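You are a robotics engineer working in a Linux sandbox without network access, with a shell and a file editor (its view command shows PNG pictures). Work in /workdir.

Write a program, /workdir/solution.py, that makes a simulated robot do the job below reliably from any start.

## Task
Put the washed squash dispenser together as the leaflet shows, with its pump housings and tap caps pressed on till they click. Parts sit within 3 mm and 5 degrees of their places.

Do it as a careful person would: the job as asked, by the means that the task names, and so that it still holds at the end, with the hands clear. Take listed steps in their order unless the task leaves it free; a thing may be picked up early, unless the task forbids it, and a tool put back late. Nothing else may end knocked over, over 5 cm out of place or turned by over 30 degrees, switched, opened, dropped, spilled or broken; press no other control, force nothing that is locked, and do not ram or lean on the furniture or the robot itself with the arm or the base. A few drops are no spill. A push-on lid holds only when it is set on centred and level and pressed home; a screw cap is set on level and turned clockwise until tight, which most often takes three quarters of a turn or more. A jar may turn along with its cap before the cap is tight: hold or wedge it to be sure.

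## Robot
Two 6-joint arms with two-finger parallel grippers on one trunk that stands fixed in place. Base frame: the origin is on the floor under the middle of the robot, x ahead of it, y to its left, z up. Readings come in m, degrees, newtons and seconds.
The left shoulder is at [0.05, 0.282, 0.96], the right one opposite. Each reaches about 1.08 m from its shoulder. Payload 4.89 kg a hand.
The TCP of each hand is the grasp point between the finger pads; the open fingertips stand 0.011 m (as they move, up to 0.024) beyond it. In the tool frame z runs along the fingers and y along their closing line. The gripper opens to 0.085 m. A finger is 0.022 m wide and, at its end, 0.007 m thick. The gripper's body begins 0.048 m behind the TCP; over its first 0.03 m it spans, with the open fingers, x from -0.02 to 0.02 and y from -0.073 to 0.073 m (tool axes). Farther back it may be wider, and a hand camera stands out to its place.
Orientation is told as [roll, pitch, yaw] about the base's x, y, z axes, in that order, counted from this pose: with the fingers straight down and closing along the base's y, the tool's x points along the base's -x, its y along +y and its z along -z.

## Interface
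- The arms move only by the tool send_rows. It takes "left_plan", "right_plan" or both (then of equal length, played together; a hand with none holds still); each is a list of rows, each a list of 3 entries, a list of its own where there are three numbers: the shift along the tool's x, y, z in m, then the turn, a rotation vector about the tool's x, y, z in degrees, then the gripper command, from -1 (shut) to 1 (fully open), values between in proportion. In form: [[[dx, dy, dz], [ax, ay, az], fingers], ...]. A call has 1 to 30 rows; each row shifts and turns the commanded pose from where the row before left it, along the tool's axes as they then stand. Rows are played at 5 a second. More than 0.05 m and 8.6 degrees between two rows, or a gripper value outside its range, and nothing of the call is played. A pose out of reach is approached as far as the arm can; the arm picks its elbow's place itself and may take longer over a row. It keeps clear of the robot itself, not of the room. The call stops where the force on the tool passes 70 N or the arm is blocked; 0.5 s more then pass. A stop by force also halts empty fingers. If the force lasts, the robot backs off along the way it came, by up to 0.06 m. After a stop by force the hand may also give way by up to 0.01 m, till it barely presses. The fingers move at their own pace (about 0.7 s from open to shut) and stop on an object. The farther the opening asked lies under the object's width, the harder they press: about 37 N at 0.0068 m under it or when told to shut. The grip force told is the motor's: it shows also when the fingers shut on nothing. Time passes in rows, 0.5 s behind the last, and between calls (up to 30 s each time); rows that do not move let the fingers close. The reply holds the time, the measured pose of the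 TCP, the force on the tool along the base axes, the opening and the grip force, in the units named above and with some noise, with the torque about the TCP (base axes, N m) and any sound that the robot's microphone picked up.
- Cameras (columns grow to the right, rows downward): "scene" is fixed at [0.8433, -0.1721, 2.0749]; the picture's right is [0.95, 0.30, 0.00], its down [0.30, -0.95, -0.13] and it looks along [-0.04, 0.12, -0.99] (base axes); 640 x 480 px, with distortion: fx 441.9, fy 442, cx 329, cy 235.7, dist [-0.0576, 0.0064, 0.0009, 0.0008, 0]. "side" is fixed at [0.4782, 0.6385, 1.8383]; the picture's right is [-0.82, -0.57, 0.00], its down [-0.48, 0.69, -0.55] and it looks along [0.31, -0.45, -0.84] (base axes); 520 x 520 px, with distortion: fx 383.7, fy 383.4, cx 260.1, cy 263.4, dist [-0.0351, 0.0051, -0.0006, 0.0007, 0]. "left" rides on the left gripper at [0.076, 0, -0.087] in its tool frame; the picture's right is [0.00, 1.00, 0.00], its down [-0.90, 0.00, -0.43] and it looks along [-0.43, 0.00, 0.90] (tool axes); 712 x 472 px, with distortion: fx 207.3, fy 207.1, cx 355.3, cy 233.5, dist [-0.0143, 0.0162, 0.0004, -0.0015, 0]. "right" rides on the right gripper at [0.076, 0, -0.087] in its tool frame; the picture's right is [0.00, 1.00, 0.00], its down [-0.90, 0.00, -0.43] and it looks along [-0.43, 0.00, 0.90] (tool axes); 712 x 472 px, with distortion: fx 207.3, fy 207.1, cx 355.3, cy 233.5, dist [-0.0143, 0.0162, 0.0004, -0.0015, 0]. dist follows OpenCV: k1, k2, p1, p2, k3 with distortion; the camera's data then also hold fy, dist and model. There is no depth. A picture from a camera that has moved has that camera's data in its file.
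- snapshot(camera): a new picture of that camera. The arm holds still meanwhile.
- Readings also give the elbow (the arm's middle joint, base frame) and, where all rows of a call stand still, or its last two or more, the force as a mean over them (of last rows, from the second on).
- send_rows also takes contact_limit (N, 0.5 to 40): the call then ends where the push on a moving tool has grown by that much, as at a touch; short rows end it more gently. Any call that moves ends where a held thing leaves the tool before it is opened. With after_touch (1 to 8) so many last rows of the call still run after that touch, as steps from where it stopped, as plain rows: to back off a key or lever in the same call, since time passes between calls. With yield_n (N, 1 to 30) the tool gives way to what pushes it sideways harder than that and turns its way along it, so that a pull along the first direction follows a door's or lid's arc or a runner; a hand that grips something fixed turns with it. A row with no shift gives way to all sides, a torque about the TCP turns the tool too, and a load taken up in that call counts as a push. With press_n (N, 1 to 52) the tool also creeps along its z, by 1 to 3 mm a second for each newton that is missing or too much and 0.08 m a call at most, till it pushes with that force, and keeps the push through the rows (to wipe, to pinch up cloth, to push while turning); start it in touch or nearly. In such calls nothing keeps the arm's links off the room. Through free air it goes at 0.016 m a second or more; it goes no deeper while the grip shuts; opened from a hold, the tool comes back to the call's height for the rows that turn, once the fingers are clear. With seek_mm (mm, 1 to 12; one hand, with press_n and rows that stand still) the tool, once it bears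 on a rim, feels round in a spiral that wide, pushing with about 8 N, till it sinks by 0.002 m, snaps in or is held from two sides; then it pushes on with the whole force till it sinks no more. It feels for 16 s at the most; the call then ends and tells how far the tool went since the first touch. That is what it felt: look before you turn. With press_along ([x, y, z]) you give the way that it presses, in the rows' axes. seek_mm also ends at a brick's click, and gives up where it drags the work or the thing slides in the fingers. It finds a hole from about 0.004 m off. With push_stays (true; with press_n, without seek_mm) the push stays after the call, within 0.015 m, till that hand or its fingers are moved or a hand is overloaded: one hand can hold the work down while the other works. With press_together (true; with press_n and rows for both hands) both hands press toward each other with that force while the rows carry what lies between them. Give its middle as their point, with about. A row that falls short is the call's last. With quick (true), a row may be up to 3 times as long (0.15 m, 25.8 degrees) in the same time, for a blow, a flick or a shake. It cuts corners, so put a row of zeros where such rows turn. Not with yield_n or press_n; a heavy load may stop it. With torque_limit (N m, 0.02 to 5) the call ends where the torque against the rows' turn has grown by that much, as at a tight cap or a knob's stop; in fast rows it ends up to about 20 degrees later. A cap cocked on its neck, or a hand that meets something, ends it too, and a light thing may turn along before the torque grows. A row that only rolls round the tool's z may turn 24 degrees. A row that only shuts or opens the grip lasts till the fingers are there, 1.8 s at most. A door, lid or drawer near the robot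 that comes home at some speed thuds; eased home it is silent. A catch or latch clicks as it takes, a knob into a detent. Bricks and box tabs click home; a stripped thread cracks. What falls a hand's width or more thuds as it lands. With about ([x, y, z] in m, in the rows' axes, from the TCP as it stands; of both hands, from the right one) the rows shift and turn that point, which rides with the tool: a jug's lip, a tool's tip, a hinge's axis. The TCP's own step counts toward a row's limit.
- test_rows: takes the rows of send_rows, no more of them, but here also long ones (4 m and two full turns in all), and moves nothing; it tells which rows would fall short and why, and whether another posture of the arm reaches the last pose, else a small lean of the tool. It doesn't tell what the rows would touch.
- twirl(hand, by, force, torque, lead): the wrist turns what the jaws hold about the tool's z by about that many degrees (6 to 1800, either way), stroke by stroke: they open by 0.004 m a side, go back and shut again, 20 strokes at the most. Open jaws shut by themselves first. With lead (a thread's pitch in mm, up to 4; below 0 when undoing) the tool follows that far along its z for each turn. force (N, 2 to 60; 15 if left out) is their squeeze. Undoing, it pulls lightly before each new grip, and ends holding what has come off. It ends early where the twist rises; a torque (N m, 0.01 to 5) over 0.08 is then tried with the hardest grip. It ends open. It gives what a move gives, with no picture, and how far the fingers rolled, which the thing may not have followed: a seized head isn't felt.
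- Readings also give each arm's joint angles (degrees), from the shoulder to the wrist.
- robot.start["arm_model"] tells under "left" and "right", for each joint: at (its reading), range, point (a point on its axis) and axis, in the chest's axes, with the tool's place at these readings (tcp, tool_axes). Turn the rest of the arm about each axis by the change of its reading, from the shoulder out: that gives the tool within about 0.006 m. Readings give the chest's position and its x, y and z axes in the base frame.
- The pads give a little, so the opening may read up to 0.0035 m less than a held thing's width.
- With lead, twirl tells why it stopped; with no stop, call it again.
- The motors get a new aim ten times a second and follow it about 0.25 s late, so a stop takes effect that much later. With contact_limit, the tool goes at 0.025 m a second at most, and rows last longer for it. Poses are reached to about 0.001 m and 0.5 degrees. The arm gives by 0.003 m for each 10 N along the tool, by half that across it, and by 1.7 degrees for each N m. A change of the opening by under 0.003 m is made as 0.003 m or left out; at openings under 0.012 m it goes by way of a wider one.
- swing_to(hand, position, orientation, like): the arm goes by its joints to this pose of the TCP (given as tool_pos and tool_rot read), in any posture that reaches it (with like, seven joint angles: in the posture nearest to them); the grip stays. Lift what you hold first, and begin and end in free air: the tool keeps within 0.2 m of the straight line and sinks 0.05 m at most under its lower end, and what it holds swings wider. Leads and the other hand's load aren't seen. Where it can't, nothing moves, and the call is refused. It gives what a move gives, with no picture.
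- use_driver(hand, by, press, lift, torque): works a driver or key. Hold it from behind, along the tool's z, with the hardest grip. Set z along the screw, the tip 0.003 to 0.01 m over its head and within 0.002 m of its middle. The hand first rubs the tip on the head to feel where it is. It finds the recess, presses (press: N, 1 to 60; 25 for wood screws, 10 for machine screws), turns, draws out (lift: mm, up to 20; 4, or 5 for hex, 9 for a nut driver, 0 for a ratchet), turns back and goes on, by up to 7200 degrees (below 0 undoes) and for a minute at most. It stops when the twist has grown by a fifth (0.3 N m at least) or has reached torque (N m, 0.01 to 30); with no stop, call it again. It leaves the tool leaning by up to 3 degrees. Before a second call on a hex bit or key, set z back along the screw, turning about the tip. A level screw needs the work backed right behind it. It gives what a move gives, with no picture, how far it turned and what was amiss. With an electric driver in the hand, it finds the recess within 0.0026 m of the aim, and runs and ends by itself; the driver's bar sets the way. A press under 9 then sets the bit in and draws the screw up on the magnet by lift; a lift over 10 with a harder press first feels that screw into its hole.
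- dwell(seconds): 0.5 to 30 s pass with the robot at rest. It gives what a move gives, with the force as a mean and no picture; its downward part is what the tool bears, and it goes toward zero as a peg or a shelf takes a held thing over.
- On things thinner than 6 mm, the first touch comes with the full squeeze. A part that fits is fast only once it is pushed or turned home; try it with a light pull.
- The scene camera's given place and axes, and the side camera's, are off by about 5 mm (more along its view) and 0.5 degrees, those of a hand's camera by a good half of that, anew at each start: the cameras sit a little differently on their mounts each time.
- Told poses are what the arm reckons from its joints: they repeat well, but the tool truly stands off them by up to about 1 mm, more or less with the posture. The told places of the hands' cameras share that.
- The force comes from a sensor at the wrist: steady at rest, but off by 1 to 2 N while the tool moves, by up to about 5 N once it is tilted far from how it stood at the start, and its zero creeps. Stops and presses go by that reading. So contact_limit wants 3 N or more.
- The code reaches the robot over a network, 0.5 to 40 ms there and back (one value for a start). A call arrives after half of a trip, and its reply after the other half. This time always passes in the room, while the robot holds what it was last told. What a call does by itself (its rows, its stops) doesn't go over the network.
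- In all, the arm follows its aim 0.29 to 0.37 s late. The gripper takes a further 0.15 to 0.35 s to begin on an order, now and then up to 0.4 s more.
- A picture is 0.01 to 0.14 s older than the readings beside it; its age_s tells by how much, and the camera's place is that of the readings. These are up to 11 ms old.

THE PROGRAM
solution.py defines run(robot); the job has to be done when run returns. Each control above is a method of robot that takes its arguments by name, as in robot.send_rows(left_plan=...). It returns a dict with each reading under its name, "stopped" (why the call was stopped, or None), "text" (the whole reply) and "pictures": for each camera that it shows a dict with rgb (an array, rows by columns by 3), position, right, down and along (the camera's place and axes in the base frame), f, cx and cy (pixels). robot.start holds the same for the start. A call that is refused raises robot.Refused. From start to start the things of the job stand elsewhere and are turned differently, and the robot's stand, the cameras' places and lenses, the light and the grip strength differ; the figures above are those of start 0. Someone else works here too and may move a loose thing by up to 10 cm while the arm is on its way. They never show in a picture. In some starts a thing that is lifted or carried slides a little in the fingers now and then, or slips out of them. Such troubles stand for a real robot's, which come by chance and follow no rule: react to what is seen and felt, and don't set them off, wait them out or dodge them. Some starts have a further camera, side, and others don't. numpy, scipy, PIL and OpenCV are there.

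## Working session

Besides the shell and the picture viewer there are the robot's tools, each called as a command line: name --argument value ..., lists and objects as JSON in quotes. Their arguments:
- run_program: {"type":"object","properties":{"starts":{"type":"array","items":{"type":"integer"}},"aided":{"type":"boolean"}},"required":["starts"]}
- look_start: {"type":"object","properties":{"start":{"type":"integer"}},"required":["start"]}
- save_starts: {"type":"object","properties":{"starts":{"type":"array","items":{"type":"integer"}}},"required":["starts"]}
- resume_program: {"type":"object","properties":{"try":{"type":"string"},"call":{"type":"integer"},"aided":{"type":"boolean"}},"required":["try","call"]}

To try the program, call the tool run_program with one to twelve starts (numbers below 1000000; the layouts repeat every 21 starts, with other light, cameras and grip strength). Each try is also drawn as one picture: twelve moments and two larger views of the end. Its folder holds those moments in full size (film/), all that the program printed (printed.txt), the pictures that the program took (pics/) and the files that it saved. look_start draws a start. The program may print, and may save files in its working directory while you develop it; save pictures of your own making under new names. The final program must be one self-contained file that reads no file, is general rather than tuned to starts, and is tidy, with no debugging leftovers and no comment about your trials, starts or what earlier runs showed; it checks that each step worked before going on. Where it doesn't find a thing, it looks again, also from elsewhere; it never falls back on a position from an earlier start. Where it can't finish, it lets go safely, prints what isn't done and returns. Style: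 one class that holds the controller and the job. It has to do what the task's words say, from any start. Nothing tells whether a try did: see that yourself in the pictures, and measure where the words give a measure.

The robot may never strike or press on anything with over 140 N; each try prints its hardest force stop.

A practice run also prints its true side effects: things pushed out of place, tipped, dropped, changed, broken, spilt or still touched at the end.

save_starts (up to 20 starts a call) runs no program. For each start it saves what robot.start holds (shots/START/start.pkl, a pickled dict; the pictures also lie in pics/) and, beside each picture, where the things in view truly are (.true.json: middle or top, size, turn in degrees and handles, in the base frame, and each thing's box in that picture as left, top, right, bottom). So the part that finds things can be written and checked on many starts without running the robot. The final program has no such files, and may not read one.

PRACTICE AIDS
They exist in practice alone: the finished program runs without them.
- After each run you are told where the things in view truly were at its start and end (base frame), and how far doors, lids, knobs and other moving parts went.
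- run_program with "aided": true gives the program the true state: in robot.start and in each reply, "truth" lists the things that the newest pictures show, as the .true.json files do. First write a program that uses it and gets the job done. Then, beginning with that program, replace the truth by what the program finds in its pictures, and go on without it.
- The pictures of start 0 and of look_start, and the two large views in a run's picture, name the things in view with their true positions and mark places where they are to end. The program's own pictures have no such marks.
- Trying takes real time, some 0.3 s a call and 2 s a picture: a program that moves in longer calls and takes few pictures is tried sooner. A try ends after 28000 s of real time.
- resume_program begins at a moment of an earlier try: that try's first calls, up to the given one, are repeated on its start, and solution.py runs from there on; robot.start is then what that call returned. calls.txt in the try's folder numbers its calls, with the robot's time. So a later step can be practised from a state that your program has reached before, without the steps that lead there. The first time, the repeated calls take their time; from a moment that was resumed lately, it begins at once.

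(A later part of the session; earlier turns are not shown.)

```bash
cd /workdir && cat src/a_geometry.py src/c_parts.py
```

```text
"""Puts the squash dispenser together in the leaflet's order.

Each part is found with the hand cameras, gripped with the fingers leaning, measured in the hand,
lowered on to its seat by touch and checked there before the next one is fetched.
"""
from contextlib import suppress
from itertools import product
from types import SimpleNamespace as Record

import cv2
import numpy as np
from scipy.spatial.transform import Rotation

MM = 0.001
UP = np.array([0.0, 0.0, 1.0])
TABLE = 0.74
SIDE = {"left": 1, "right": -1}

# ---------------------------------------------------------------- poses


def frame(position=(0, 0, 0), rotation=None):
    pose = np.eye(4)
    pose[:3, 3] = position
    if rotation is not None:
        pose[:3, :3] = rotation
    return pose


def turn(axes, degrees):
    return Rotation.from_euler(axes, degrees, degrees=True).as_matrix()


def spin(vector):
    return Rotation.from_rotvec(vector, degrees=True).as_matrix()


def spin_of(rotation):
    return Rotation.from_matrix(rotation).as_rotvec(degrees=True)


def upright(position=(0, 0, 0), yaw=0.0):
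    return frame(position, turn("z", yaw))


def shifted(poses, shift):
    poses = poses.copy()
    poses[..., :3, 3] += shift
    return poses


def inverse(pose):
    return frame(-pose[:3, :3].T @ pose[:3, 3], pose[:3, :3].T)


def apply(poses, points):
    return np.asarray(points) @ np.swapaxes(poses[..., :3, :3], -1, -2) + (
        poses[..., None, :3, 3] if poses.ndim > 2 else poses[:3, 3])


def yaw_of(pose):
    return np.degrees(np.arctan2(pose[1, 0], pose[0, 0]))


def tilt_of(poses):
    return np.degrees(np.arccos(np.clip(poses[..., 2, 2], -1, 1)))


def lies(pose):
    """Whether a part at this pose is on its side."""
    return tilt_of(pose) > 45


def apart(first, second):
    return np.linalg.norm(first[..., :3, 3] - second[..., :3, 3], axis=-1)


def angle_between(first, second):
    trace = (first[..., :3, :3] * second[..., :3, :3]).sum((-1, -2))
    return np.degrees(np.arccos(np.clip((trace - 1) / 2, -1, 1)))


# ---------------------------------------------------------------- arm and hand
# A posture is: pan (degrees), how far the forearm's end is out and up from the shoulder (m),
# and the wrist's pitch, swing and roll (degrees).

FINGERS_DOWN = np.diag([-1.0, 1.0, -1.0])
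UPPER_ARM, FOREARM, WRIST_ASIDE, WRIST_AHEAD, HAND = 0.425, 0.392, 0.134, 0.1, 0.242
STRETCH = UPPER_ARM + FOREARM
OPEN = 0.085
CAMERA_MOUNT = frame([0.0764, 0, -0.0868], turn("y", -25.57) @ turn("z", 90))


def leaning(heading, lean):
    """Tool axes with the camera towards the heading, the fingers leaning that way and closing level."""
    return turn("yz", [-lean, heading]) @ FINGERS_DOWN @ turn("z", 180)


def shoulder(hand):
    return np.array([0.06, 0.42 * SIDE[hand], 0.96])


def posture_for(hand, poses):
    x, y, z = (poses[..., :3, i] for i in range(3))
    wrist = poses[..., :3, 3] - HAND * z - shoulder(hand)
    radius = np.maximum(np.hypot(wrist[..., 0], wrist[..., 1]), WRIST_ASIDE)
    pan = np.arctan2(wrist[..., 1], wrist[..., 0]) + SIDE[hand] * np.arcsin(WRIST_ASIDE / radius)
    ahead = np.stack([np.cos(pan), np.sin(pan), 0 * pan], -1)
    left = np.cross(UP, ahead)
    axis = np.cross(z, left)
    axis /= np.linalg.norm(axis, axis=-1, keepdims=True) + 1e-9
    wrist = wrist - WRIST_AHEAD * axis
    pitch = np.arctan2(axis[..., 2], (axis * ahead).sum(-1))
    swing = np.arcsin(np.clip((z * left).sum(-1), -1, 1))
    roll = np.arctan2((axis * y).sum(-1), -(axis * x).sum(-1))
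    return np.stack([np.degrees(pan), (wrist * ahead).sum(-1), wrist[..., 2], *np.degrees([pitch, swing, roll])], -1)


def arm_at(hand, postures):
    """Tool poses for postures, and the corners of the arm from the elbow to the wrist."""
    pan, out, up, pitch, swing, roll = np.moveaxis(postures[..., None], -2, 0)
    pan, pitch, swing, roll = np.radians([pan, pitch, swing, roll])
    ahead = np.concatenate([np.cos(pan), np.sin(pan), 0 * pan], -1)
    left = np.cross(UP, ahead)
    span = np.hypot(out, up)
    lift = np.arctan2(out, up) - np.arccos(np.clip((span**2 + UPPER_ARM**2 - FOREARM**2) / (2 * span * UPPER_ARM), -1, 1))
    elbow = shoulder(hand) + UPPER_ARM * (ahead * np.sin(lift) + UP * np.cos(lift))
    first = shoulder(hand) + out * ahead + up * UP
    second = first - SIDE[hand] * WRIST_ASIDE * left
    axis = ahead * np.cos(pitch) + UP * np.sin(pitch)
    third = second + WRIST_AHEAD * axis
    z = (ahead * np.sin(pitch) - UP * np.cos(pitch)) * np.cos(swing) + left * np.sin(swing)
    x = -axis * np.cos(roll) - np.cross(z, axis) * np.sin(roll)
    poses = np.zeros(z.shape[:-1] + (4, 4))
    poses[..., :3, :] = np.stack([x, np.cross(z, x), z, third + HAND * z], -1)
    poses[..., 3, 3] = 1
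    return poses, np.stack([elbow, first, second, third], -2)


def strain(postures, spare=1.0):
    """The cost of postures that come near the arm's limits; endless where less than the spare is left."""
    pan, out, up, pitch, swing, roll = np.moveaxis(postures, -1, 0)
    room = np.stack([(STRETCH - 0.002 - np.hypot(out, up)) / 0.008, (out - 0.12) / 0.02, (70 - np.abs(pan)) / 3,
                     (65 - np.abs(pitch - 20)) / 3, (66 - np.abs(swing)) / 3, (169 - np.abs(roll)) / 3], -1)
    return np.where(room.min(-1) < spare, np.inf, (np.clip(1 - room / 6, 0, 1) ** 2).sum(-1))


def raised(posture, height):
    """The posture with the wrist that much higher, drawn in as far as the arm's length asks."""
    pan, out, up, *wrist = posture
    up = min(up + height, 0.9 * STRETCH)
    return np.array([pan, min(out, np.sqrt((STRETCH - 0.01) ** 2 - up**2)), up, *wrist])


def routes(start, end):
    """Postures to pass from start to end: arched more and more, then also drawn in or with the pan on its own."""
    arches = sorted(product((0, 0.05, 0.1, 0.16, 0.23, 0.3), repeat=2), key=sum)
    ends = [(raised(start, first), raised(end, last)) for first, last in arches]
    yield from ends
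    for scale, (a, b) in product(([1, 0.75, 1, 1, 1, 1], [1, 0.5, 1, 1, 1, 1]), ends):
        yield a, a * scale, b * scale, b
    for a, b in ends:
        yield a, np.r_[a[0], b[1:]], b
        yield a, np.r_[b[0], a[1:]], b


def through(hand, postures, step):
    """Postures a row apart on the straight legs between these ones."""
    path = []
    for start, end in zip(postures, postures[1:]):
        poses = arm_at(hand, np.linspace(start, end, 21))[0]
        rows = 20 * max(apart(poses[1:], poses[:-1]).max() / step, angle_between(poses[1:], poses[:-1]).max() / 8)
        path.extend(np.linspace(start, end, int(rows) + 2)[1:])


def fingertip(gap):
    """How far the fingertips stand beyond the TCP at this opening."""
    return np.sqrt(0.0575**2 - (gap / 2 - 0.0055) ** 2) - 0.033


def pinch(point, heading, lean, gap):
    """The tool's pose with the point under the pads and the lowest finger corner level with it."""
    axes = leaning(heading, lean)
    edge = axes @ [-0.009 * np.clip(lean / 45, -1, 1), 0, fingertip(gap)]
    corner = axes @ [-0.011 * np.sign(lean), 0, fingertip(gap)]
    return frame(np.array(point) - [edge[0], edge[1], corner[2]], axes)


def hand_blocks(gap):
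    """Convex pieces that cover the gripper as its own camera sees it (tool axes)."""
    y, tip = gap / 2 / MM, fingertip(gap) / MM
    outlines = [(12, [(y, tip), (y + 8, tip), (y + 8, tip - 38), (y, tip - 38)]),
                (8, [(y + 6, tip - 6), (y + 14, tip - 12), (y + 15, tip - 38), (y + 28, tip - 46), (y + 6, tip - 50)]),
                (19, [(y + 1, tip - 42), (y + 13, tip - 38), (y + 16, tip - 46), (20, -80), (5, -75)]),
                (14, [(y + 18, tip - 46), (y + 31, tip - 45), (max(y + 30, 60), -75), (y + 18, -75)]),
                (20, [(0, -48), (24, -48), (30, -75), (0, -75)])]
    return [np.array([(x, side * b, c) for x in (-half, half) for b, c in points]) * MM
            for half, points in outlines for side in (-1, 1)]


def finger_balls(gap):
    """Balls (x, y, z, radius in tool axes) that fill the two fingers."""
    y, tip = gap / 2 / MM, fingertip(gap) / MM
    balls = [(x, y + 4, tip - back, 4) for x in (-7.5, 7.5) for back in (3.5, 14, 25, 36)]
    balls += [(0, y + 6, tip - 15, 8), (0, y + 8, tip - 30, 9)]
    return np.array([(x, side * b, c, r) for x, b, c, r in balls for side in (-1, 1)]) * MM


def body_balls(gap):
    """Balls that fill the rest of the hand: knuckles, palm, camera and shaft."""
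    y, tip = gap / 2 / MM, fingertip(gap) / MM
    pairs = [(x, b, c, r) for x in (-8, 8) for b, c, r in
             ((y + 10, tip - 48, 11), (y + 24, tip - 51, 9), (max(y + 20, 48), -72, 12), (32, -74, 14), (12, -62, 14))]
    pairs += [(x, 10, c, 13) for x in (-49, -36) for c in (-90, -108)] + [(0, 12, -105, 34)]
    middle = [(81, 0, -97, 22), (55, 0, -112, 16), (0, 0, -135, 41), (0, 0, -170, 44), (0, 0, -205, 52)]
    return np.array([(x, side * b, c, r) for x, b, c, r in pairs for side in (-1, 1)] + middle) * MM


# ---------------------------------------------------------------- solids (mm, in the part's frame)


def box(colour, half_x, half_y, low, high, at=(0, 0), radius=0, wall=np.inf):
    return Record(colour=colour, centre=np.array([*at, (low + high) / 2]) * MM, radius=radius * MM, wall=wall * MM,
                  half=np.array([half_x, half_y, (high - low) / 2]) * MM)


def rod(colour, radius, low, high, at=(0, 0), wall=np.inf):
    return box(colour, 0, 0, low, high, at, radius, wall)


def distance(solid, points):
    """Signed distance from points to a solid."""
    x, y, z = np.moveaxis(np.abs(points - solid.centre) - solid.half, -1, 0)
    flat = np.hypot(np.maximum(x, 0), np.maximum(y, 0)) + np.minimum(np.maximum(x, y), 0) - solid.radius
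    flat = np.maximum(flat, -flat - solid.wall)
    return np.hypot(np.maximum(flat, 0), np.maximum(z, 0)) + np.minimum(np.maximum(flat, z), 0)


def skin(solid, spacing=0.03):
    """Points that are spread over a solid, its corners included."""
    x, y, z = (np.linspace(-half, half, int(np.ceil(2 * half / spacing)) + 1) for half in solid.half)
    if solid.radius:
        angles = np.linspace(0, 2 * np.pi, 12, endpoint=False)
        return solid.centre + [(solid.radius * np.cos(a), solid.radius * np.sin(a), c) for a in angles for c in z]
    return solid.centre + list(product(x, y, z))


# ---------------------------------------------------------------- the parts
# The base's frame lies on the table between the hubs with x to the back; a bowl's lies in its hole.

ROUND = 0
LEANS = {40: 0.0, 32: 0.2, 48: 0.3, 24: 0.6, 55: 0.8, 14: 1.2, -15: 1.4, -24: 1.0, -32: 1.0, -40: 1.2}


def pinches(point, heading, width, rest=frame(), extra=0.0):
    """The grasps, in the part's frame, for a pinch at this point of a part that rests like this."""
    point, width = np.array(point) * MM, width * MM
    return [Record(width=width, opening=min(OPEN, width + 0.016), cost=cost + extra, pivot=inverse(rest) @ upright(point, heading),
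                   tool=inverse(rest) @ pinch(point, heading, lean, width)) for lean, cost in LEANS.items()]


def fallen(height, radius, edges, grips, ends_alike=False):
    """How a round part lies on its side: along x, with its middle over the origin. The fingers may be
    a little askew on it, as it turns between them. grips: point, heading and width of each pinch."""
    rest = frame(np.array([-height / 2, 0, radius]) * MM, turn("y", 90))
    yaws = list(product((0, 180) if ends_alike else (0,), (0, -18, 18)))
    return Record(rest=rest, edges=edges, turns=np.array([inverse(rest) @ upright(yaw=end + askew) @ rest for end, askew in yaws]),
                  turn_costs=[abs(askew) / 12 for _, askew in yaws],
                  grasps=[grasp for point, heading, width in grips for back in (0, 180)
                          for grasp in pinches(point, heading + back, width, rest, 4 * point[0] / height)])


def kind(name, solids, edges=None, period=ROUND, grips=(), parent="base", seats=(), rim=0, **more):
    """A sort of part and how it is fitted; lengths are given in mm.

    period: the turn after which it looks the same. grips: point, heading and width of each pinch.
    seats: its places in the parent's frame. rim: how far over the seat it first meets it when off centre.
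    play: its room to the sides there. above: how high over the seat it arrives. aside: how far it is held
    aside to see the seat. guide: the parent's edges that show the seat. force: the hardest push that it gets.
    slant: the sideways share of that push. probe: the push that tells a tight fit from the rim.
    clicks: it is home when it snaps. shoulders: the gap and height at which two fingertips can push it down.
    sink: how far they push it beyond the place where it is let go. foot: its height over the table. fallen: how it lies when it has fallen over."""
    more = {"play": 0.5, "above": 35, "aside": 30, "guide": None, "force": 6, "slant": 0.0, "probe": 3, "clicks": False,
            "shoulders": None, "sink": 0, "foot": 0, "fallen": None, "held_edges": edges, "seated_edges": edges, "heavy": False, **more}
    more.update({key: more[key] * MM for key in ("play", "above", "aside", "sink", "foot")})
    points = np.vstack([skin(solid) for solid in solids])
    return Record(name=name, solids=solids, edges=edges, period=period, parent=parent,
                  grasps=[grasp for grip in grips for grasp in pinches(*grip)], turn_costs=0,
                  seats=[frame(np.array(seat) * MM) for seat in seats], rim=rim * MM,
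                  turns=np.array([upright(yaw=yaw) for yaw in range(0, 360, period or 10)]),
                  skin=points, size=np.hypot(*points[:, :2].T).max(), **more)


def on_hubs(z):
    return [(0, y, z) for y in HUBS]


BASE = kind("base", [box("", 76, 130, 0, 139, (-21, 0)), box("dark", 113, 130, 0, 19, (-58, 0))]
            + [rod("pale", 22, 135, 165, (0, y)) for y in HUBS], base_edges, 360)
RACK = kind("rack", [box("blue", 20, 50, 0, 3)] + [rod("", 10, 0, 20, (0, y)) for y in (25, -25)], period=180)
PAN = kind("drip pan", [box("dark", 28, 105, 0, 22)], pan_edges, 180,
           [((0, y, 11), 0, 3) for y in (103.5, -103.5)], seats=[(-132, 0, 12)], rim=7, play=0.9, force=5)
GRID = kind("drip grid", [box("pale", 23.5, 100.5, 0, 17), box("", 11, 7, 17, 31)], grid_edges, 180,
            [((0, 0, 20), 0, 14)], seats=[(-132, 0, 16)], rim=18, play=0.9, above=45)
SEAL = kind("bowl seal", [rod("red", 29, 0, 10, wall=6)], seal_edges,
            grips=[((0, y, 5), 0, 6) for y in (25.5, -25.5)], seats=on_hubs(160), rim=5,
            seated_edges=seated_seal_edges, force=7, probe=7, shoulders=(47, 10), sink=25)
BUSH = kind("pump bush", [rod("pale", 6, 0, 14)], bush_edges, grips=[((0, 0, 4), 0, 12)],
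            seats=on_hubs(165), rim=15, held_edges=shaded_bush_edges, seated_edges=seated_bush_edges, force=30, probe=12,
            fallen=fallen(14, 6, drums((6, 0, 14, "white")),
                          [((3, 0, 1.5), 0, 12), ((5, 0, 1.5), 0, 12), ((0, 0, 2), 90, 14)], ends_alike=True))
IMPELLER = kind("impeller", [rod("dark", 18, 0, 12)], impeller_edges, grips=[((0, 0, 3), 0, 36)],
                seats=on_hubs(165), rim=14, force=35, probe=17, shoulders=(18, 7))
HOUSING = kind("pump housing", [rod("blue", 25.7, 0, 28), rod("", 10.3, 28, 41)], housing_edges,
               grips=[((0, 0, 8), 0, 51.5)], seats=on_hubs(160), rim=5, above=40, force=55, probe=20,
               clicks=True, shoulders=(25, 28), fallen=fallen(41, 25.7, drums((25.3, 0, 28, "blue")), [((0, 0, 19), 0, 51.5)]))
TUBE = kind("spray tube", [rod("pale", 6, 0, 64)], tube_edges, grips=[((0, 0, 25), 0, 12)], parent="pump housing",
            seats=[(0, 0, 26.5)], rim=14, play=0.4, guide=housing_edges, foot=5, force=30, probe=12,
            fallen=fallen(64, 6, drums((6, 0, 64, "white")), [((x, 0, 2), 0, 12) for x in (4, 15, 26)], ends_alike=True))
BOWL = kind("dispenser bowl", [box("", 70, 57, 0, 135, BOWL_MIDDLE), rod("", 12.4, 0, 44, TAP), box("", 14, 7, 0, 18, (-104, 0))],
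            bowl_edges, 360,
            [((-21, y, 115), heading, 3) for y in (55.5, -55.5) for heading in (0, 180)]
            + [((x, 0, 115), heading, 3) for x in (47.5, -89.5) for heading in (90, -90)],
            seats=on_hubs(135), rim=10, play=0.8, above=128, heavy=True)
PISTON = kind("tap piston", [rod("red", 7, 0, 22), rod("pale", 6, 22, 45)], piston_edges, grips=[((0, 0, 36), 0, 12)],
              parent="dispenser bowl", seats=[(*TAP, 12)], rim=32, above=50, guide=tap_edges,
              fallen=fallen(45, 6.8, drums((6.8, 0, 22, "red"), (6, 22, 45, "white")), [((13, 0, 2.5), 0, 12)]))
CAP = kind("tap cap", [rod("dark", 17, 0, 24.5), rod("red", 10, 24.5, 31)], cap_edges, grips=[((0, 0, 5), 0, 34)],
           parent="dispenser bowl", seats=[(*TAP, 38)], rim=6, guide=filled_tap_edges, force=50, slant=0.8, clicks=True,
           fallen=fallen(31, 17, cap_edges, [((3, 0, 11), 0, 34)]))
LID = kind("bowl lid", [box("dark", 72, 59, 0, 10), box("", 30, 7, 10, 29)], lid_edges, 180,
           [((0, 0, 15), 0, 14), ((0, 0, 15), 90, 60)], parent="dispenser bowl", seats=[(*BOWL_MIDDLE, 127.3)],
           rim=7.7, play=0.7, aside=90, guide=rim_edges, force=10)

LEAFLET_ORDER = (PAN, GRID, SEAL, SEAL, BUSH, BUSH, IMPELLER, IMPELLER, HOUSING, HOUSING, TUBE, TUBE,
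                 BOWL, BOWL, PISTON, PISTON, CAP, CAP, LID, LID)
SEARCH_ORDER = (BOWL, LID, PAN, GRID, HOUSING, TUBE, RACK, SEAL, CAP, IMPELLER, PISTON, BUSH)

# What the arms keep out of: in the base's frame the leaflet, the table, the wall, its shelf and the pins ...
LEAFLET = kind("leaflet", [box("", 200, 320, 0, 110, (380, 440)), box("", 170, 320, 0, 320, (410, 440))])
ROOM = ([box("", 450, 700, -300, 0, (120, 0)), box("", 1500, 100, -700, 2000, (0, -950)), box("", 400, 200, -700, 480, (-975, -785))]
        + [rod("", 3, 165, 180, (0, y)) for y in HUBS] + LEAFLET.solids)
# ... and in the robot's frame its trunk and the arm that rests.
TRUNK = box("", 160, 160, 0, 1700)
RESTING_ARM = {hand: box("", 330, 140, 950, 1500, (180, -350 * SIDE[hand])) for hand in SIDE}
```

```bash
cd /workdir && cat src/d_cameras.py src/e_finder.py
```

```text
# ---------------------------------------------------------------- cameras

# Each channel is a mix of red, green and blue in which a part stands out from what lies round it.
CHANNELS = {"dark": (-0.5, -0.5, 0), "light": (0.33, 0.33, 0.33), "any": (0.33, 0.33, 0.33),
            "white": (0, 0, 1), "red": (1, -1.3, 0), "blue": (-0.55, 0, 1), "steel": (-1.1, 0, 1.6)}


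def make_view(picture, pose):
    rgb = np.asarray(picture["rgb"])
    return Record(rgb=rgb, pose=pose, focal=np.array([picture["f"], picture.get("fy", picture["f"])]),
                  centre=np.array([picture["cx"], picture["cy"]]), dist=np.array(picture.get("dist", [0.0] * 5)),
                  free=np.ones(rgb.shape[:2], np.uint8), channels={})


def project(view, points):
    local = (points - view.pose[:3, 3]) @ view.pose[:3, :3]
    depth = np.maximum(local[..., 2], 1e-3)
    x, y = local[..., 0] / depth, local[..., 1] / depth
    r2 = np.minimum(x * x + y * y, 5.0)
    k1, k2, p1, p2, k3 = view.dist
    gain = 1 + r2 * (k1 + r2 * (k2 + r2 * k3))
    bent = np.stack([x * gain + 2 * p1 * x * y + p2 * (r2 + 2 * x * x),
                     y * gain + p1 * (r2 + 2 * y * y) + 2 * p2 * x * y], -1)
    return np.clip(bent * view.focal + view.centre, -5000, 5000)


def sample(image, pixels, mode=cv2.INTER_LINEAR):
    grid = pixels.astype(np.float32).reshape(-1, pixels.shape[-2], 2)
    values = cv2.remap(image, grid, None, mode, borderMode=cv2.BORDER_CONSTANT, borderValue=0)
    return values.reshape(pixels.shape[:-1] + image.shape[2:])


def cover(view, points, margin=3):
    """Mark the convex hull of these points as hiding what lies behind it."""
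    hull = cv2.convexHull(project(view, points).astype(np.int32))
    cv2.fillConvexPoly(view.free, hull, 0)
    cv2.polylines(view.free, [hull], True, 0, 2 * margin + 1)


def channel(view, name):
    if name not in view.channels:
        mix = view.rgb.astype(np.float32) @ np.array(CHANNELS[name], np.float32)
        view.channels[name] = cv2.GaussianBlur(mix, (0, 0), 0.6)
    return view.channels[name]


def match_edges(view, edges, pose, reach):
    """For each visible outline point the nearest strong edge along its normal in the picture."""
    steps = np.arange(-reach - 1, reach + 1.01, 0.25)
    found = []
    for points, tangents, outs, colour in edges(apply(inverse(pose), view.pose[:3, 3]) / MM):
        if not len(points):
            continue
        world = apply(pose, points * MM)
        pixels = project(view, world)
        seen = sample(view.free, pixels, cv2.INTER_NEAREST) > 0
        if not seen.any():
            continue
        world, pixels = world[seen], pixels[seen]
        along = project(view, world + 1e-4 * tangents[seen] @ pose[:3, :3].T) - pixels
        along /= np.linalg.norm(along, axis=1, keepdims=True) + 1e-12
        normal = along[:, ::-1] * [-1, 1]
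        outward = project(view, world + 1e-4 * outs[seen] @ pose[:3, :3].T) - pixels
        normal *= np.where((normal * outward).sum(1) < 0, -1, 1)[:, None]
        line = pixels[:, None] + steps[:, None] * normal[:, None]
        profile = sum(sample(channel(view, colour), line + k * along[:, None], cv2.INTER_CUBIC) for k in (-1, 0, 1)) / 3
        drop = profile[:, :-4] - profile[:, 4:]
        if colour == "any":
            drop = np.abs(drop)
        before, here, after = drop[:, :-2], drop[:, 1:-1], drop[:, 2:]
        merit = here * ((here >= before) & (here > after)) * np.exp(-0.5 * (steps[3:-3] / reach) ** 2)
        best = np.arange(len(merit)), merit.argmax(1)
        offset = steps[3:-3][best[1]] + 0.125 * (before - after)[best] / np.minimum((before - 2 * here + after)[best], -1e-6)
        strength = np.where(merit[best] > 0, here[best], 0)
        found.append(np.c_[points[seen] * MM, pixels + np.clip(offset, -reach - 1, reach + 1)[:, None] * normal, normal, strength])
    return np.vstack(found) if found else np.zeros((0, 8))


def fit(edges, views, guess, spread, reaches=(5, 3, 2, 1.5), pivot=frame()):
    """Move a part from the guess till its outline lies on the edges in the views.

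    spread: how far the guess may be off along (mm) and about (degrees) the axes of the pivot, a frame
    on the part. reaches: how far edges are sought in each round (pixels)."""
    def moved(x):
        return guess @ pivot @ frame(x[:3] * MM, spin(x[3:])) @ inverse(pivot)

    def misses(x):
        pose = moved(x)
        return np.concatenate([((project(view, apply(pose, m[:, :3])) - m[:, 3:5]) * m[:, 5:7]).sum(1)
                               for view, m in zip(views, matches)])

    x, stiffness = np.zeros(6), 1 / np.maximum(spread, 1e-3) ** 2
    for reach in reaches:
        matches = [match_edges(view, edges, moved(x), reach) for view in views]
        if sum(map(len, matches)) < 8:
            return Record(pose=guess, score=0.0, count=0)
        strength = np.concatenate([m[:, 7] for m in matches])
        trust = np.clip((strength - 2) / 10, 0, 1)
        miss = misses(x)
        slope = np.stack([(misses(x + 1e-3 * step) - miss) / 1e-3 for step in np.eye(6)], 1)
        change = np.zeros(6)
        for width in np.geomspace(reach, max(0.35, reach / 6), 6):
            weight = trust / (1 + ((miss + slope @ change) / width) ** 2) / max(1.0, reach / 2) ** 2
            normal = slope.T @ (slope * weight[:, None]) + np.diag(stiffness)
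            change = -np.linalg.solve(normal, slope.T @ (weight * miss) + stiffness * x)
        x = x + change
    good = (np.abs(misses(x)) < 0.8) & (strength > 4)
    return Record(pose=moved(x), score=good.mean(), count=int(good.sum()))


def camera_mount(picture):
    """Where a hand's camera truly sits, from how it sees the open fingers."""
    seen = fit(gripper_edges, [make_view(picture, CAMERA_MOUNT)], np.eye(4), [3, 3, 3, 0.3, 0.3, 0.3], (20, 14, 8, 4, 2, 1.5))
    return inverse(seen.pose) @ CAMERA_MOUNT


# ---------------------------------------------------------------- finding parts on the table

COLOURS = ("red", "blue", "dark", "pale")


def plane(area, cell, z=0.0, border=0):
    """A grid of points at the height z over an area and so many cells beyond it."""
    counts = [int(half / cell) + border for half in area.half]
    x, y = np.meshgrid(*(cell * np.arange(-count, count + 1) for count in counts), indexing="ij")
    return apply(area.pose, np.stack([x, y, np.full_like(x, z)], -1).reshape(-1, 3)).reshape(*x.shape, 3)


def tell_colours(view, table):
    """Note for each pixel how far it is red, blue, dark or pale beside the wood of the table."""
    levels = np.log(cv2.GaussianBlur(view.rgb.astype(np.float32), (0, 0), 0.6) + 12)
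    pixels = project(view, plane(table, 0.01))
    wood = sample(levels, pixels)[sample(view.free, pixels, cv2.INTER_NEAREST) > 0]
    wood = wood if len(wood) > 20 else levels.reshape(-1, 3)
    warmth = wood[:, 0] - wood[:, 2]
    r, g, b = np.moveaxis(levels - np.median(wood[warmth >= np.median(warmth)], 0), -1, 0)
    red = np.clip((r - g - 0.1) / 0.35, 0, 1)
    blue = np.clip((b - r - 0.55) / 0.4, 0, 1)
    grey = np.clip((b - r - 0.1) / 0.17, 0, 1) * (1 - blue)
    dim, black = (np.clip((-(r + g + b) / 3 - start) / 0.35, 0, 1) for start in (0.15, 0.5))
    dark = np.maximum(dim * grey, black * (1 - red) * (1 - blue))
    view.colours = np.stack([red, blue, dark, grey * (1 - black)], -1).astype(np.float32)


def colours_at(views, points):
    """For a grid of points: how far the views agree on each colour, and how far one of them rules it out."""
    total, weights, absent = 0, 1e-6, 0
    for view in views:
        pixels = project(view, points)
        seen, colours = sample(view.free, pixels, cv2.INTER_NEAREST)[..., None], sample(view.colours, pixels)
        weight = seen / ((points - view.pose[:3, 3]) ** 2).sum(-1, keepdims=True)
        total, weights = total + weight * colours, weights + weight
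        absent = np.maximum(absent, seen * (1 - colours))
    return Record(present=np.float32(total / weights), absent=np.float32(np.where(weights > 1e-3, absent, 0.6)))


def candidates(sort, views, area, count, rest):
    """Likely poses in the area, with their scores: there each of the part's solids is filled with
    its colour, and that colour ends round it. rest: how the part lies on the table."""
    corners = apply(rest, sort.skin)
    size = np.hypot(corners[:, 0], corners[:, 1]).max()
    cell = 0.002 if size < 0.04 else 0.004
    period = 360 if lies(rest) else sort.period
    yaws = np.arange(0, max(period, 1), np.degrees(2.5 * cell / size))
    heights = corners[:, 2].min() + np.ptp(corners[:, 2]) * np.array([0.1, 0.54, 0.9])
    border = int(size / cell) + 6
    layers = [colours_at(views, plane(area, cell, z, border)) for z in heights]
    near = np.stack([plane(Record(pose=np.eye(4), half=(0, 0)), cell, z, border) for z in heights])

    def share(images, masks):
        return sum(cv2.filter2D(image, -1, mask / masks.sum())[border:-border, border:-border]
                   for image, mask in zip(images, masks) if mask.any())

    def match(solid, points):
        colour, depth = COLOURS.index(solid.colour), distance(solid, points) / cell
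        inside = np.clip(0.5 - depth, 0, 1)
        round_it = (np.abs(depth - 2.8) < 1.3) * (inside.max((1, 2), keepdims=True) > 0.5)
        shown = {name: share([layer.present[..., COLOURS.index(name)] for layer in layers], inside) for name in colours}
        in_sight = np.maximum(1 + shown[solid.colour] - sum(shown.values()), 0.25)
        return shown[solid.colour] / in_sight * share([layer.absent[..., colour] for layer in layers], 1.0 * round_it) ** 2

    places, colours = plane(area, cell), {solid.colour for solid in sort.solids if solid.colour}
    for sector in np.array_split(yaws, max(1, period // 60)):
        scores = [np.min([match(solid, apply(inverse(upright(yaw=yaw) @ rest), near))
                          for solid in sort.solids if solid.colour], 0) for yaw in sector]
        best, which = np.max(scores, 0), np.argmax(scores, 0)
        for _ in range(count):
            at = np.unravel_index(best.argmax(), best.shape)
            yield Record(score=best[at], pose=upright(places[at], yaw_of(area.pose) + sector[which[at]]) @ rest)
            best[np.linalg.norm(places - places[at], axis=-1) < max(size, 0.015)] = -1


def ring_votes(views, points, cell, inner, outer):
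    """For a grid of points: how well the views show a pale ring with these radii round each."""
    spokes = plane(Record(pose=frame(), half=(outer, outer)), cell, border=2)[..., :2]
    radii = np.linalg.norm(spokes, axis=-1, keepdims=True) + 1e-9
    rise, fall = (np.exp(-((radii - radius) / cell) ** 2) for radius in (inner, outer))
    template = spokes / radii * (rise / rise.sum() - fall / fall.sum())
    votes, weights = 0, 3
    for view in views:
        pixels = project(view, points)
        weight = cv2.erode(sample(view.free, pixels, cv2.INTER_NEAREST), None) / ((points - view.pose[:3, 3]) ** 2).sum(-1)
        slopes = np.array(np.gradient(sample(channel(view, "white"), pixels)))
        votes, weights = votes + weight * slopes / np.sqrt((slopes**2).sum(0) + 9), weights + weight
    return np.float32(sum(cv2.filter2D(votes[axis] / weights, -1, template[..., axis]) for axis in (0, 1)))


def bowl_candidates(views, area, count, cell=0.002, border=70):
    """Likely poses of the clear bowls, by the collar round their hole and the mouth of their tap."""
    collars = ring_votes(views, plane(area, cell, 0.0097), cell, 0.0296, 0.035)
    taps = ring_votes(views, plane(area, cell, 0.044, border), cell, 0.0075, 0.0123)
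    places, yaws = plane(area, cell), np.radians(np.arange(360))
    for _ in range(count):
        at = np.unravel_index(collars.argmax(), collars.shape)
        circle = np.add(at, border) + TAP[0] * MM / cell * np.c_[np.cos(yaws), np.sin(yaws)]
        tap = sample(taps, circle[:, ::-1])
        yield Record(score=collars[at] * tap.max() / 2, pose=upright(places[at], yaw_of(area.pose) + tap.argmax()))
        collars[np.linalg.norm(places - places[at], axis=-1) < 0.06] = -1


def fit_loose(sort, views, guess, slack, **options):
    """Fit a part that stands or lies on the table. slack: how far it may be from the guess (mm, degrees)."""
    if not lies(guess):
        return fit(sort.edges, views, guess, [slack, slack, 0.5, 0.01, 0.01, slack if sort.period else 0.01], **options)
    underside = inverse(sort.fallen.rest)
    found = fit(sort.fallen.edges, views, guess, [slack, slack, 3, 0.01, 1, 4 * slack], pivot=underside, **options)
    found.pose = shifted(found.pose, max(0, TABLE - (found.pose @ underside)[2, 3]) * UP)
    return found


def find(sort, views, area, count=1, fallen_too=False):
    """The best poses of a sort of part in the area, by its colours and its outline together."""
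    searches = [bowl_candidates(views, area, count + 2) if sort is BOWL else candidates(sort, views, area, count + 2, frame(sort.foot * UP))]
    if sort.fallen and fallen_too:
        searches.append(candidates(sort, views, area, count + 2, sort.fallen.rest))
    found = [each for search in searches for each in sorted(search, key=lambda each: -each.score)[:count + 8]]
    for each in found if sort.edges else ():
        outline = fit_loose(sort, views, each.pose, 4)
        each.pose, each.score = outline.pose, each.score * outline.score
    chosen = []
    for each in sorted(found, key=lambda each: -each.score):
        if not any(overlap(sort, each.pose, other.pose) for other in chosen):
            chosen.append(each)
    return chosen[:count]


def overlap(sort, first, second):
    body = sort.solids[0]
    axis = np.linspace(body.centre * [1, 1, 0], body.centre * [1, 1, 0] + sort.skin[:, 2].max() * UP, 7)
    gaps = apply(first, axis)[:, None, :2] - apply(second, axis)[:, :2]
    return np.linalg.norm(gaps, axis=-1).min() < 1.9 * (body.half[:2].min() + body.radius)
```

```bash
cd /workdir && cat src/z_debug.py; cat dev/ed.py; ls dev runs | head -120
```

```text
# ================================================================ development only
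import pickle, time, traceback
np.set_printoptions(precision=1, suppress=True, linewidth=200)
LOG, LINES, BRIEF, DROP = [], [], [], {}
_find, _fit, _print = find, fit, print


def note(*a):
    LINES.append(' '.join(str(x) for x in a))


def print(*a):
    note('PRINT', *a); _print(*a)
    if DROP and sum('PRINT' in l and ('to be seen' in l or 'no hand' in l) for l in LINES) > 2: raise KeyError('hopeless')


def show(pose):
    return f"{pose[:3,3]/MM} {Rotation.from_matrix(pose[:3,:3]).as_euler('xyz',degrees=True)}".replace('  ', ' ').replace('  ', ' ')


def find(sort, views, area, count=1, *a, **k):
    found = _find(sort, views, area, count, *a, **k)
    note('   find', sort.name, ' '.join(f"{f.score:.2f}@{f.pose[0,3]/MM:.0f},{f.pose[1,3]/MM:.0f},{yaw_of(f.pose):.0f}" + (f",tilt{tilt_of(f.pose):.0f}" if tilt_of(f.pose) > 5 else '') for f in found))
    return found


def fit(edges, views, guess, *a, **k):
    found = _fit(edges, views, guess, *a, **k)
    caller = traceback.extract_stack()[-2].name
    if caller == 'fit_loose': caller = traceback.extract_stack()[-3].name
    if caller == '<genexpr>':
        caller = traceback.extract_stack()[-3].name
        if caller in ('sits', 'measure_load'): LINES[-1] += f' |{found.score:.2f}' + (' ' + show(inverse(traceback.sys._getframe(2).f_locals['part'].pose) @ found.pose) if caller == 'sits' else '')
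    elif caller not in ('find', '<listcomp>', 'take_stock', 'measure_base'):
        note(f'   fit {caller} {found.score:.2f}/{found.count} d', show(inverse(guess) @ found.pose))
    return found


class Spy:
    def __init__(self, robot):
        self.robot, self.start, self.Refused, self.calls = robot, robot.start, robot.Refused, 0

    def snapshot(self, **k):
        self.calls += 1
        self.shot = self.robot.snapshot(**k)
        return self.shot

    def send_rows(self, **k):
        self.calls += 1
        reply = self.robot.send_rows(**k)
        extra = [l for l in reply['text'].split('\n') if not l.startswith(('left_', 'right_', 'left j', 'right j', 'stops so', 'clock', 'chest', 'done'))
                 and 'as much as was asked' not in l]
        if extra: note(f'   TEXT #{self.calls}', [e[:170] for e in extra])
        return reply


class Debug(Assembler):
    def look(self, camera=None):
        view = Assembler.look(self, camera)
        if camera: return view
        o = self.robot.shot
        self.truth = o.get('truth')
        pic = dict(o['pictures'][self.hand]); pic['rgb'] = cv2.imencode('.png', np.asarray(pic['rgb']))[1]
        tag = '/'.join(f.name for f in traceback.extract_stack()[-6:-1] if f.name != '<listcomp>')
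        LOG.append(dict(tag=tag, hand=self.hand, pic=pic, tool=self.tool(), mounts=self.mounts, mount=self.mounts[self.hand], gap=self.gap(), truth=self.truth, call=self.robot.calls,
                        base=self.base and self.base.pose, clock=self.reply['clock'], parts=[(p.kind.name, p.pose, bool(p.seat)) for p in self.parts],
                        load=self.load and (self.load.part.kind.name, self.load.held)))
        if 'survey' not in tag: note(f'   look {len(LOG)-1}', self.tell(self.load.part.kind, self.tool() @ self.load.held) if self.load else '')
        odd = [f"{t['name']} {np.array(t['centre'])/MM} tilt {t['tilt']} yaw {t['yaw']}" for t in self.truth or [] if t['tilt'] > 8]
        if odd and odd != getattr(self, 'odd', 0): note('   TILTED', len(LOG) - 1, odd)
        self.odd = odd or getattr(self, 'odd', 0)
        return view

    def tell(self, sort, pose):
        near = [t for t in self.truth or [] if t['name'] == sort.name]
        if not near: return ''
        mid = apply(pose, [-0.045 * (sort is BOWL), 0, 0])
        t = min(near, key=lambda t: np.hypot(*(t['centre'][:2] - mid[:2])))
        d = np.r_[t['centre'][:2], t['foot_top_z'][0]] - mid
        yaw = (t['yaw'] + 90 - yaw_of(pose) + 90) % 180 - 90 if sort.period else 0
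        return f"truth-est {np.round(d / MM)} tilt {t['tilt']} yaw {yaw:.0f}"

    def plan(self, sort):
        t = time.time()
        way = Assembler.plan(self, sort)
        a, b = way.start @ way.grasp.tool, way.end @ way.grasp.tool
        text = (f"{sort.name} {way.hand} cost {way.cost:.1f} lean {180-tilt_of(a):.0f} w{way.grasp.width/MM:.0f} from {a[:3,3]/MM} roll {posture_for(way.hand,a)[5]:.0f} "
                f"to {b[:3,3]/MM} roll {posture_for(way.hand,b)[5]:.0f} {'' if way.seat else 'SETDOWN'} {time.time()-t:.1f}s")
        note(f"== #{self.robot.calls} t={self.reply['clock']:.0f}", text)
        return way

    def off(self, goal):
        return '' if goal is None else ((self.load_pose() if self.load else self.tool()) - goal)[:3, 3] / MM

    def grip(self, gap):
        Assembler.grip(self, gap)
        if not gap: note(f"   grip {self.gap()/MM:.1f} {self.reply[self.hand+'_grip_force']}N")

    def lower(self, depth, *a, **k):
        f0 = self.force()
        r = Assembler.lower(self, depth, *a, **k)
        goal = traceback.sys._getframe(1).f_locals.get('goal')
        note(f'   lower #{self.robot.calls}', 'free' if r else 'touch', self.off(goal), 'F', self.force() - f0)
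        return r

    def line_up(self, seat, place):
        sort = self.load.part.kind
        if DROP.get(sort.name.split()[-1], 0) > 0 and not getattr(self, 'just', False):
            DROP[sort.name.split()[-1]] -= 1
            self.just = True
            goal = self.vantage(self.tool_for(shifted(seat.parent.pose @ place, sort.above * UP)), 0.045, sort.aside)
            poses = list(arm_at(self.hand, self.route(posture_for(self.hand, self.tool()), posture_for(self.hand, goal)))[0])
            n = 1 + int(self.reply['clock'] * 10) % max(1, min(6, len(poses) - 6))
            self.aim = self.tool(); self.play(poses[:n])
            self.fingers, self.load = self.load.grasp.width + 0.02, None
            self.play(poses[n:n + 3])
            BRIEF.append('DROP')
            raise RuntimeError(f'dropped {sort.name} on purpose')
        self.just = False
        return Assembler.line_up(self, seat, place)

    def approach(self, sort):
        way = Assembler.approach(self, sort)
        if lies(way.start): BRIEF.append('L')
        return way

    def feel_in(self, goal, *a):
        n = len(LINES)
        r = Assembler.feel_in(self, goal, *a)
        hops = sum('lower' in l for l in LINES[n:])
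        BRIEF.append(self.load.part.kind.name.split()[-1][:4] + (str(hops) if hops != 1 else '') + ('!' if r is None else ''))
        return r

    def press(self, free, force, done, *a):
        n = self.robot.calls
        r = Assembler.press(self, free, force, done, *a)
        goal = traceback.sys._getframe(1).f_locals.get('goal')
        if self.robot.calls > n: note('   press', traceback.extract_stack()[-2].name, r, self.robot.calls - n, 'steps', self.off(goal), 'F', self.force() - free)
        return r

    def sits(self, part):
        r = Assembler.sits(self, part)
        note('   placed', part.kind.name, r, self.tell(part.kind, part.pose))
        if not r: BRIEF.append('?')
        return r


STATE = None


def restored(robot):
    job = Debug.__new__(Debug)
    job.robot, job.reply = Spy(robot), robot.start
    job.robot.calls = STATE['call']
    job.mounts, job.hand, job.clicked, job.surveys = STATE['mounts'], STATE['hand'], False, 1
    job.aim, job.fingers, job.grasp_tried, job.grasps_failed = job.tool(), min(job.gap(), OPEN), frame(), []
    kinds = {sort.name: sort for sort in SEARCH_ORDER}
    job.base, job.load = Record(kind=BASE, pose=STATE['base'], seat=None), None
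    job.parts = [Record(kind=kinds[name], pose=pose, seat=None) for name, pose, seated in STATE['parts']]
    for sort in dict.fromkeys(id(s) for s in LEAFLET_ORDER):
        for part, (_, _, seated) in zip(job.parts, STATE['parts']):
            if seated and id(part.kind) == sort:
                part.seat = min(job.free_seats(part.kind), key=lambda seat: apart(seat.parent.pose @ seat.place, part.pose))
    if STATE['load']:
        name, held = STATE['load']
        sort = kinds[name]
        part = [p for p in job.parts if p.kind is sort and not p.seat][0]
        tools = [(apart(t @ g.tool, inverse(held)) + angle_between(t @ g.tool, inverse(held)) / 1000, i) for i, g in enumerate(sort.grasps) for t in sort.turns]
        job.load, job.fingers = Record(part=part, grasp=sort.grasps[min(tools)[1]], held=held, origin=part.pose), 0
    return job


def way_for_load(job):
    part = job.load.part
    here = job.tool() @ job.load.held
    seat = min(job.free_seats(part.kind), key=lambda seat: apart(seat.parent.pose @ seat.place, here))
    end = min(seat.parent.pose @ seat.place @ part.kind.turns, key=lambda pose: angle_between(pose, here))
    return Record(part=part, seat=seat, end=end, grasp=job.load.grasp, hand=job.hand)


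def experiment(job):
    if job.load:
        way = way_for_load(job)
        job.fit_in(way)
        job.settle(way.part)
    job.assemble()


def run(robot):
    job = restored(robot) if STATE else Debug(Spy(robot))
    t = time.time()
    try:
        experiment(job) if STATE else job.run()
    except Exception:
        note(traceback.format_exc()); _print(traceback.format_exc()[-300:])
    finally:
        _print(' '.join(BRIEF), f'{time.time()-t:.0f}s')
        pickle.dump(LOG, open('log.pkl', 'wb'))
        open('notes.txt', 'w').write('\n'.join(LINES) + '\n')
def sub(p,*pairs):
    s=open(p).read()
    for a,b in zip(pairs[::2],pairs[1::2]):
        assert s.count(a)==1,(p,s.count(a),a)
        s=s.replace(a,b)
    open(p,'w').write(s)
def between(p,a,b,new):
    s=open(p).read(); i=s.index(a); j=s.index(b,i) if b else len(s)
    open(p,'w').write(s[:i]+new+s[j:])
dev:
allrect.py
ba.py
base1.pkl
base2.pkl
cal0.pkl
core.py
crop.py
e1.py
e2.py
e3.py
e4.py
e5.py
e6.py
e7.py
ed.py
ef.py
exp.py
geo.py
grip.pkl
inhand.py
lib0.py
lib1.py
m_base.py
m_grip.py
m_parts.py
m_parts2.py
mont.py
moved.py
off.py
pr.sh
rect.py
resume.py
sol.py
stock.py
v.py
v1.py
vl.py
why.py
x1.py
x2.py
zoom.py

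runs:
002_start1
003_start0
004_start0
005_start0
006_start0
007_start0
008_start0
009_start0
010_start0
011_start0
012_start0
013_start0
014_start0
015_start0
016_start1
016_start14
016_start5
016_start6
017_start0
018_start1
018_start14
018_start2
018_start3
018_start4
018_start5
019_start3
020_start3
021_start3
022_start3
023_start1
024_start10
024_start11
024_start12
024_start13
024_start15
024_start16
024_start17
024_start18
024_start6
024_start7
024_start8
024_start9
025_start11
025_start13
025_start18
025_start7
```

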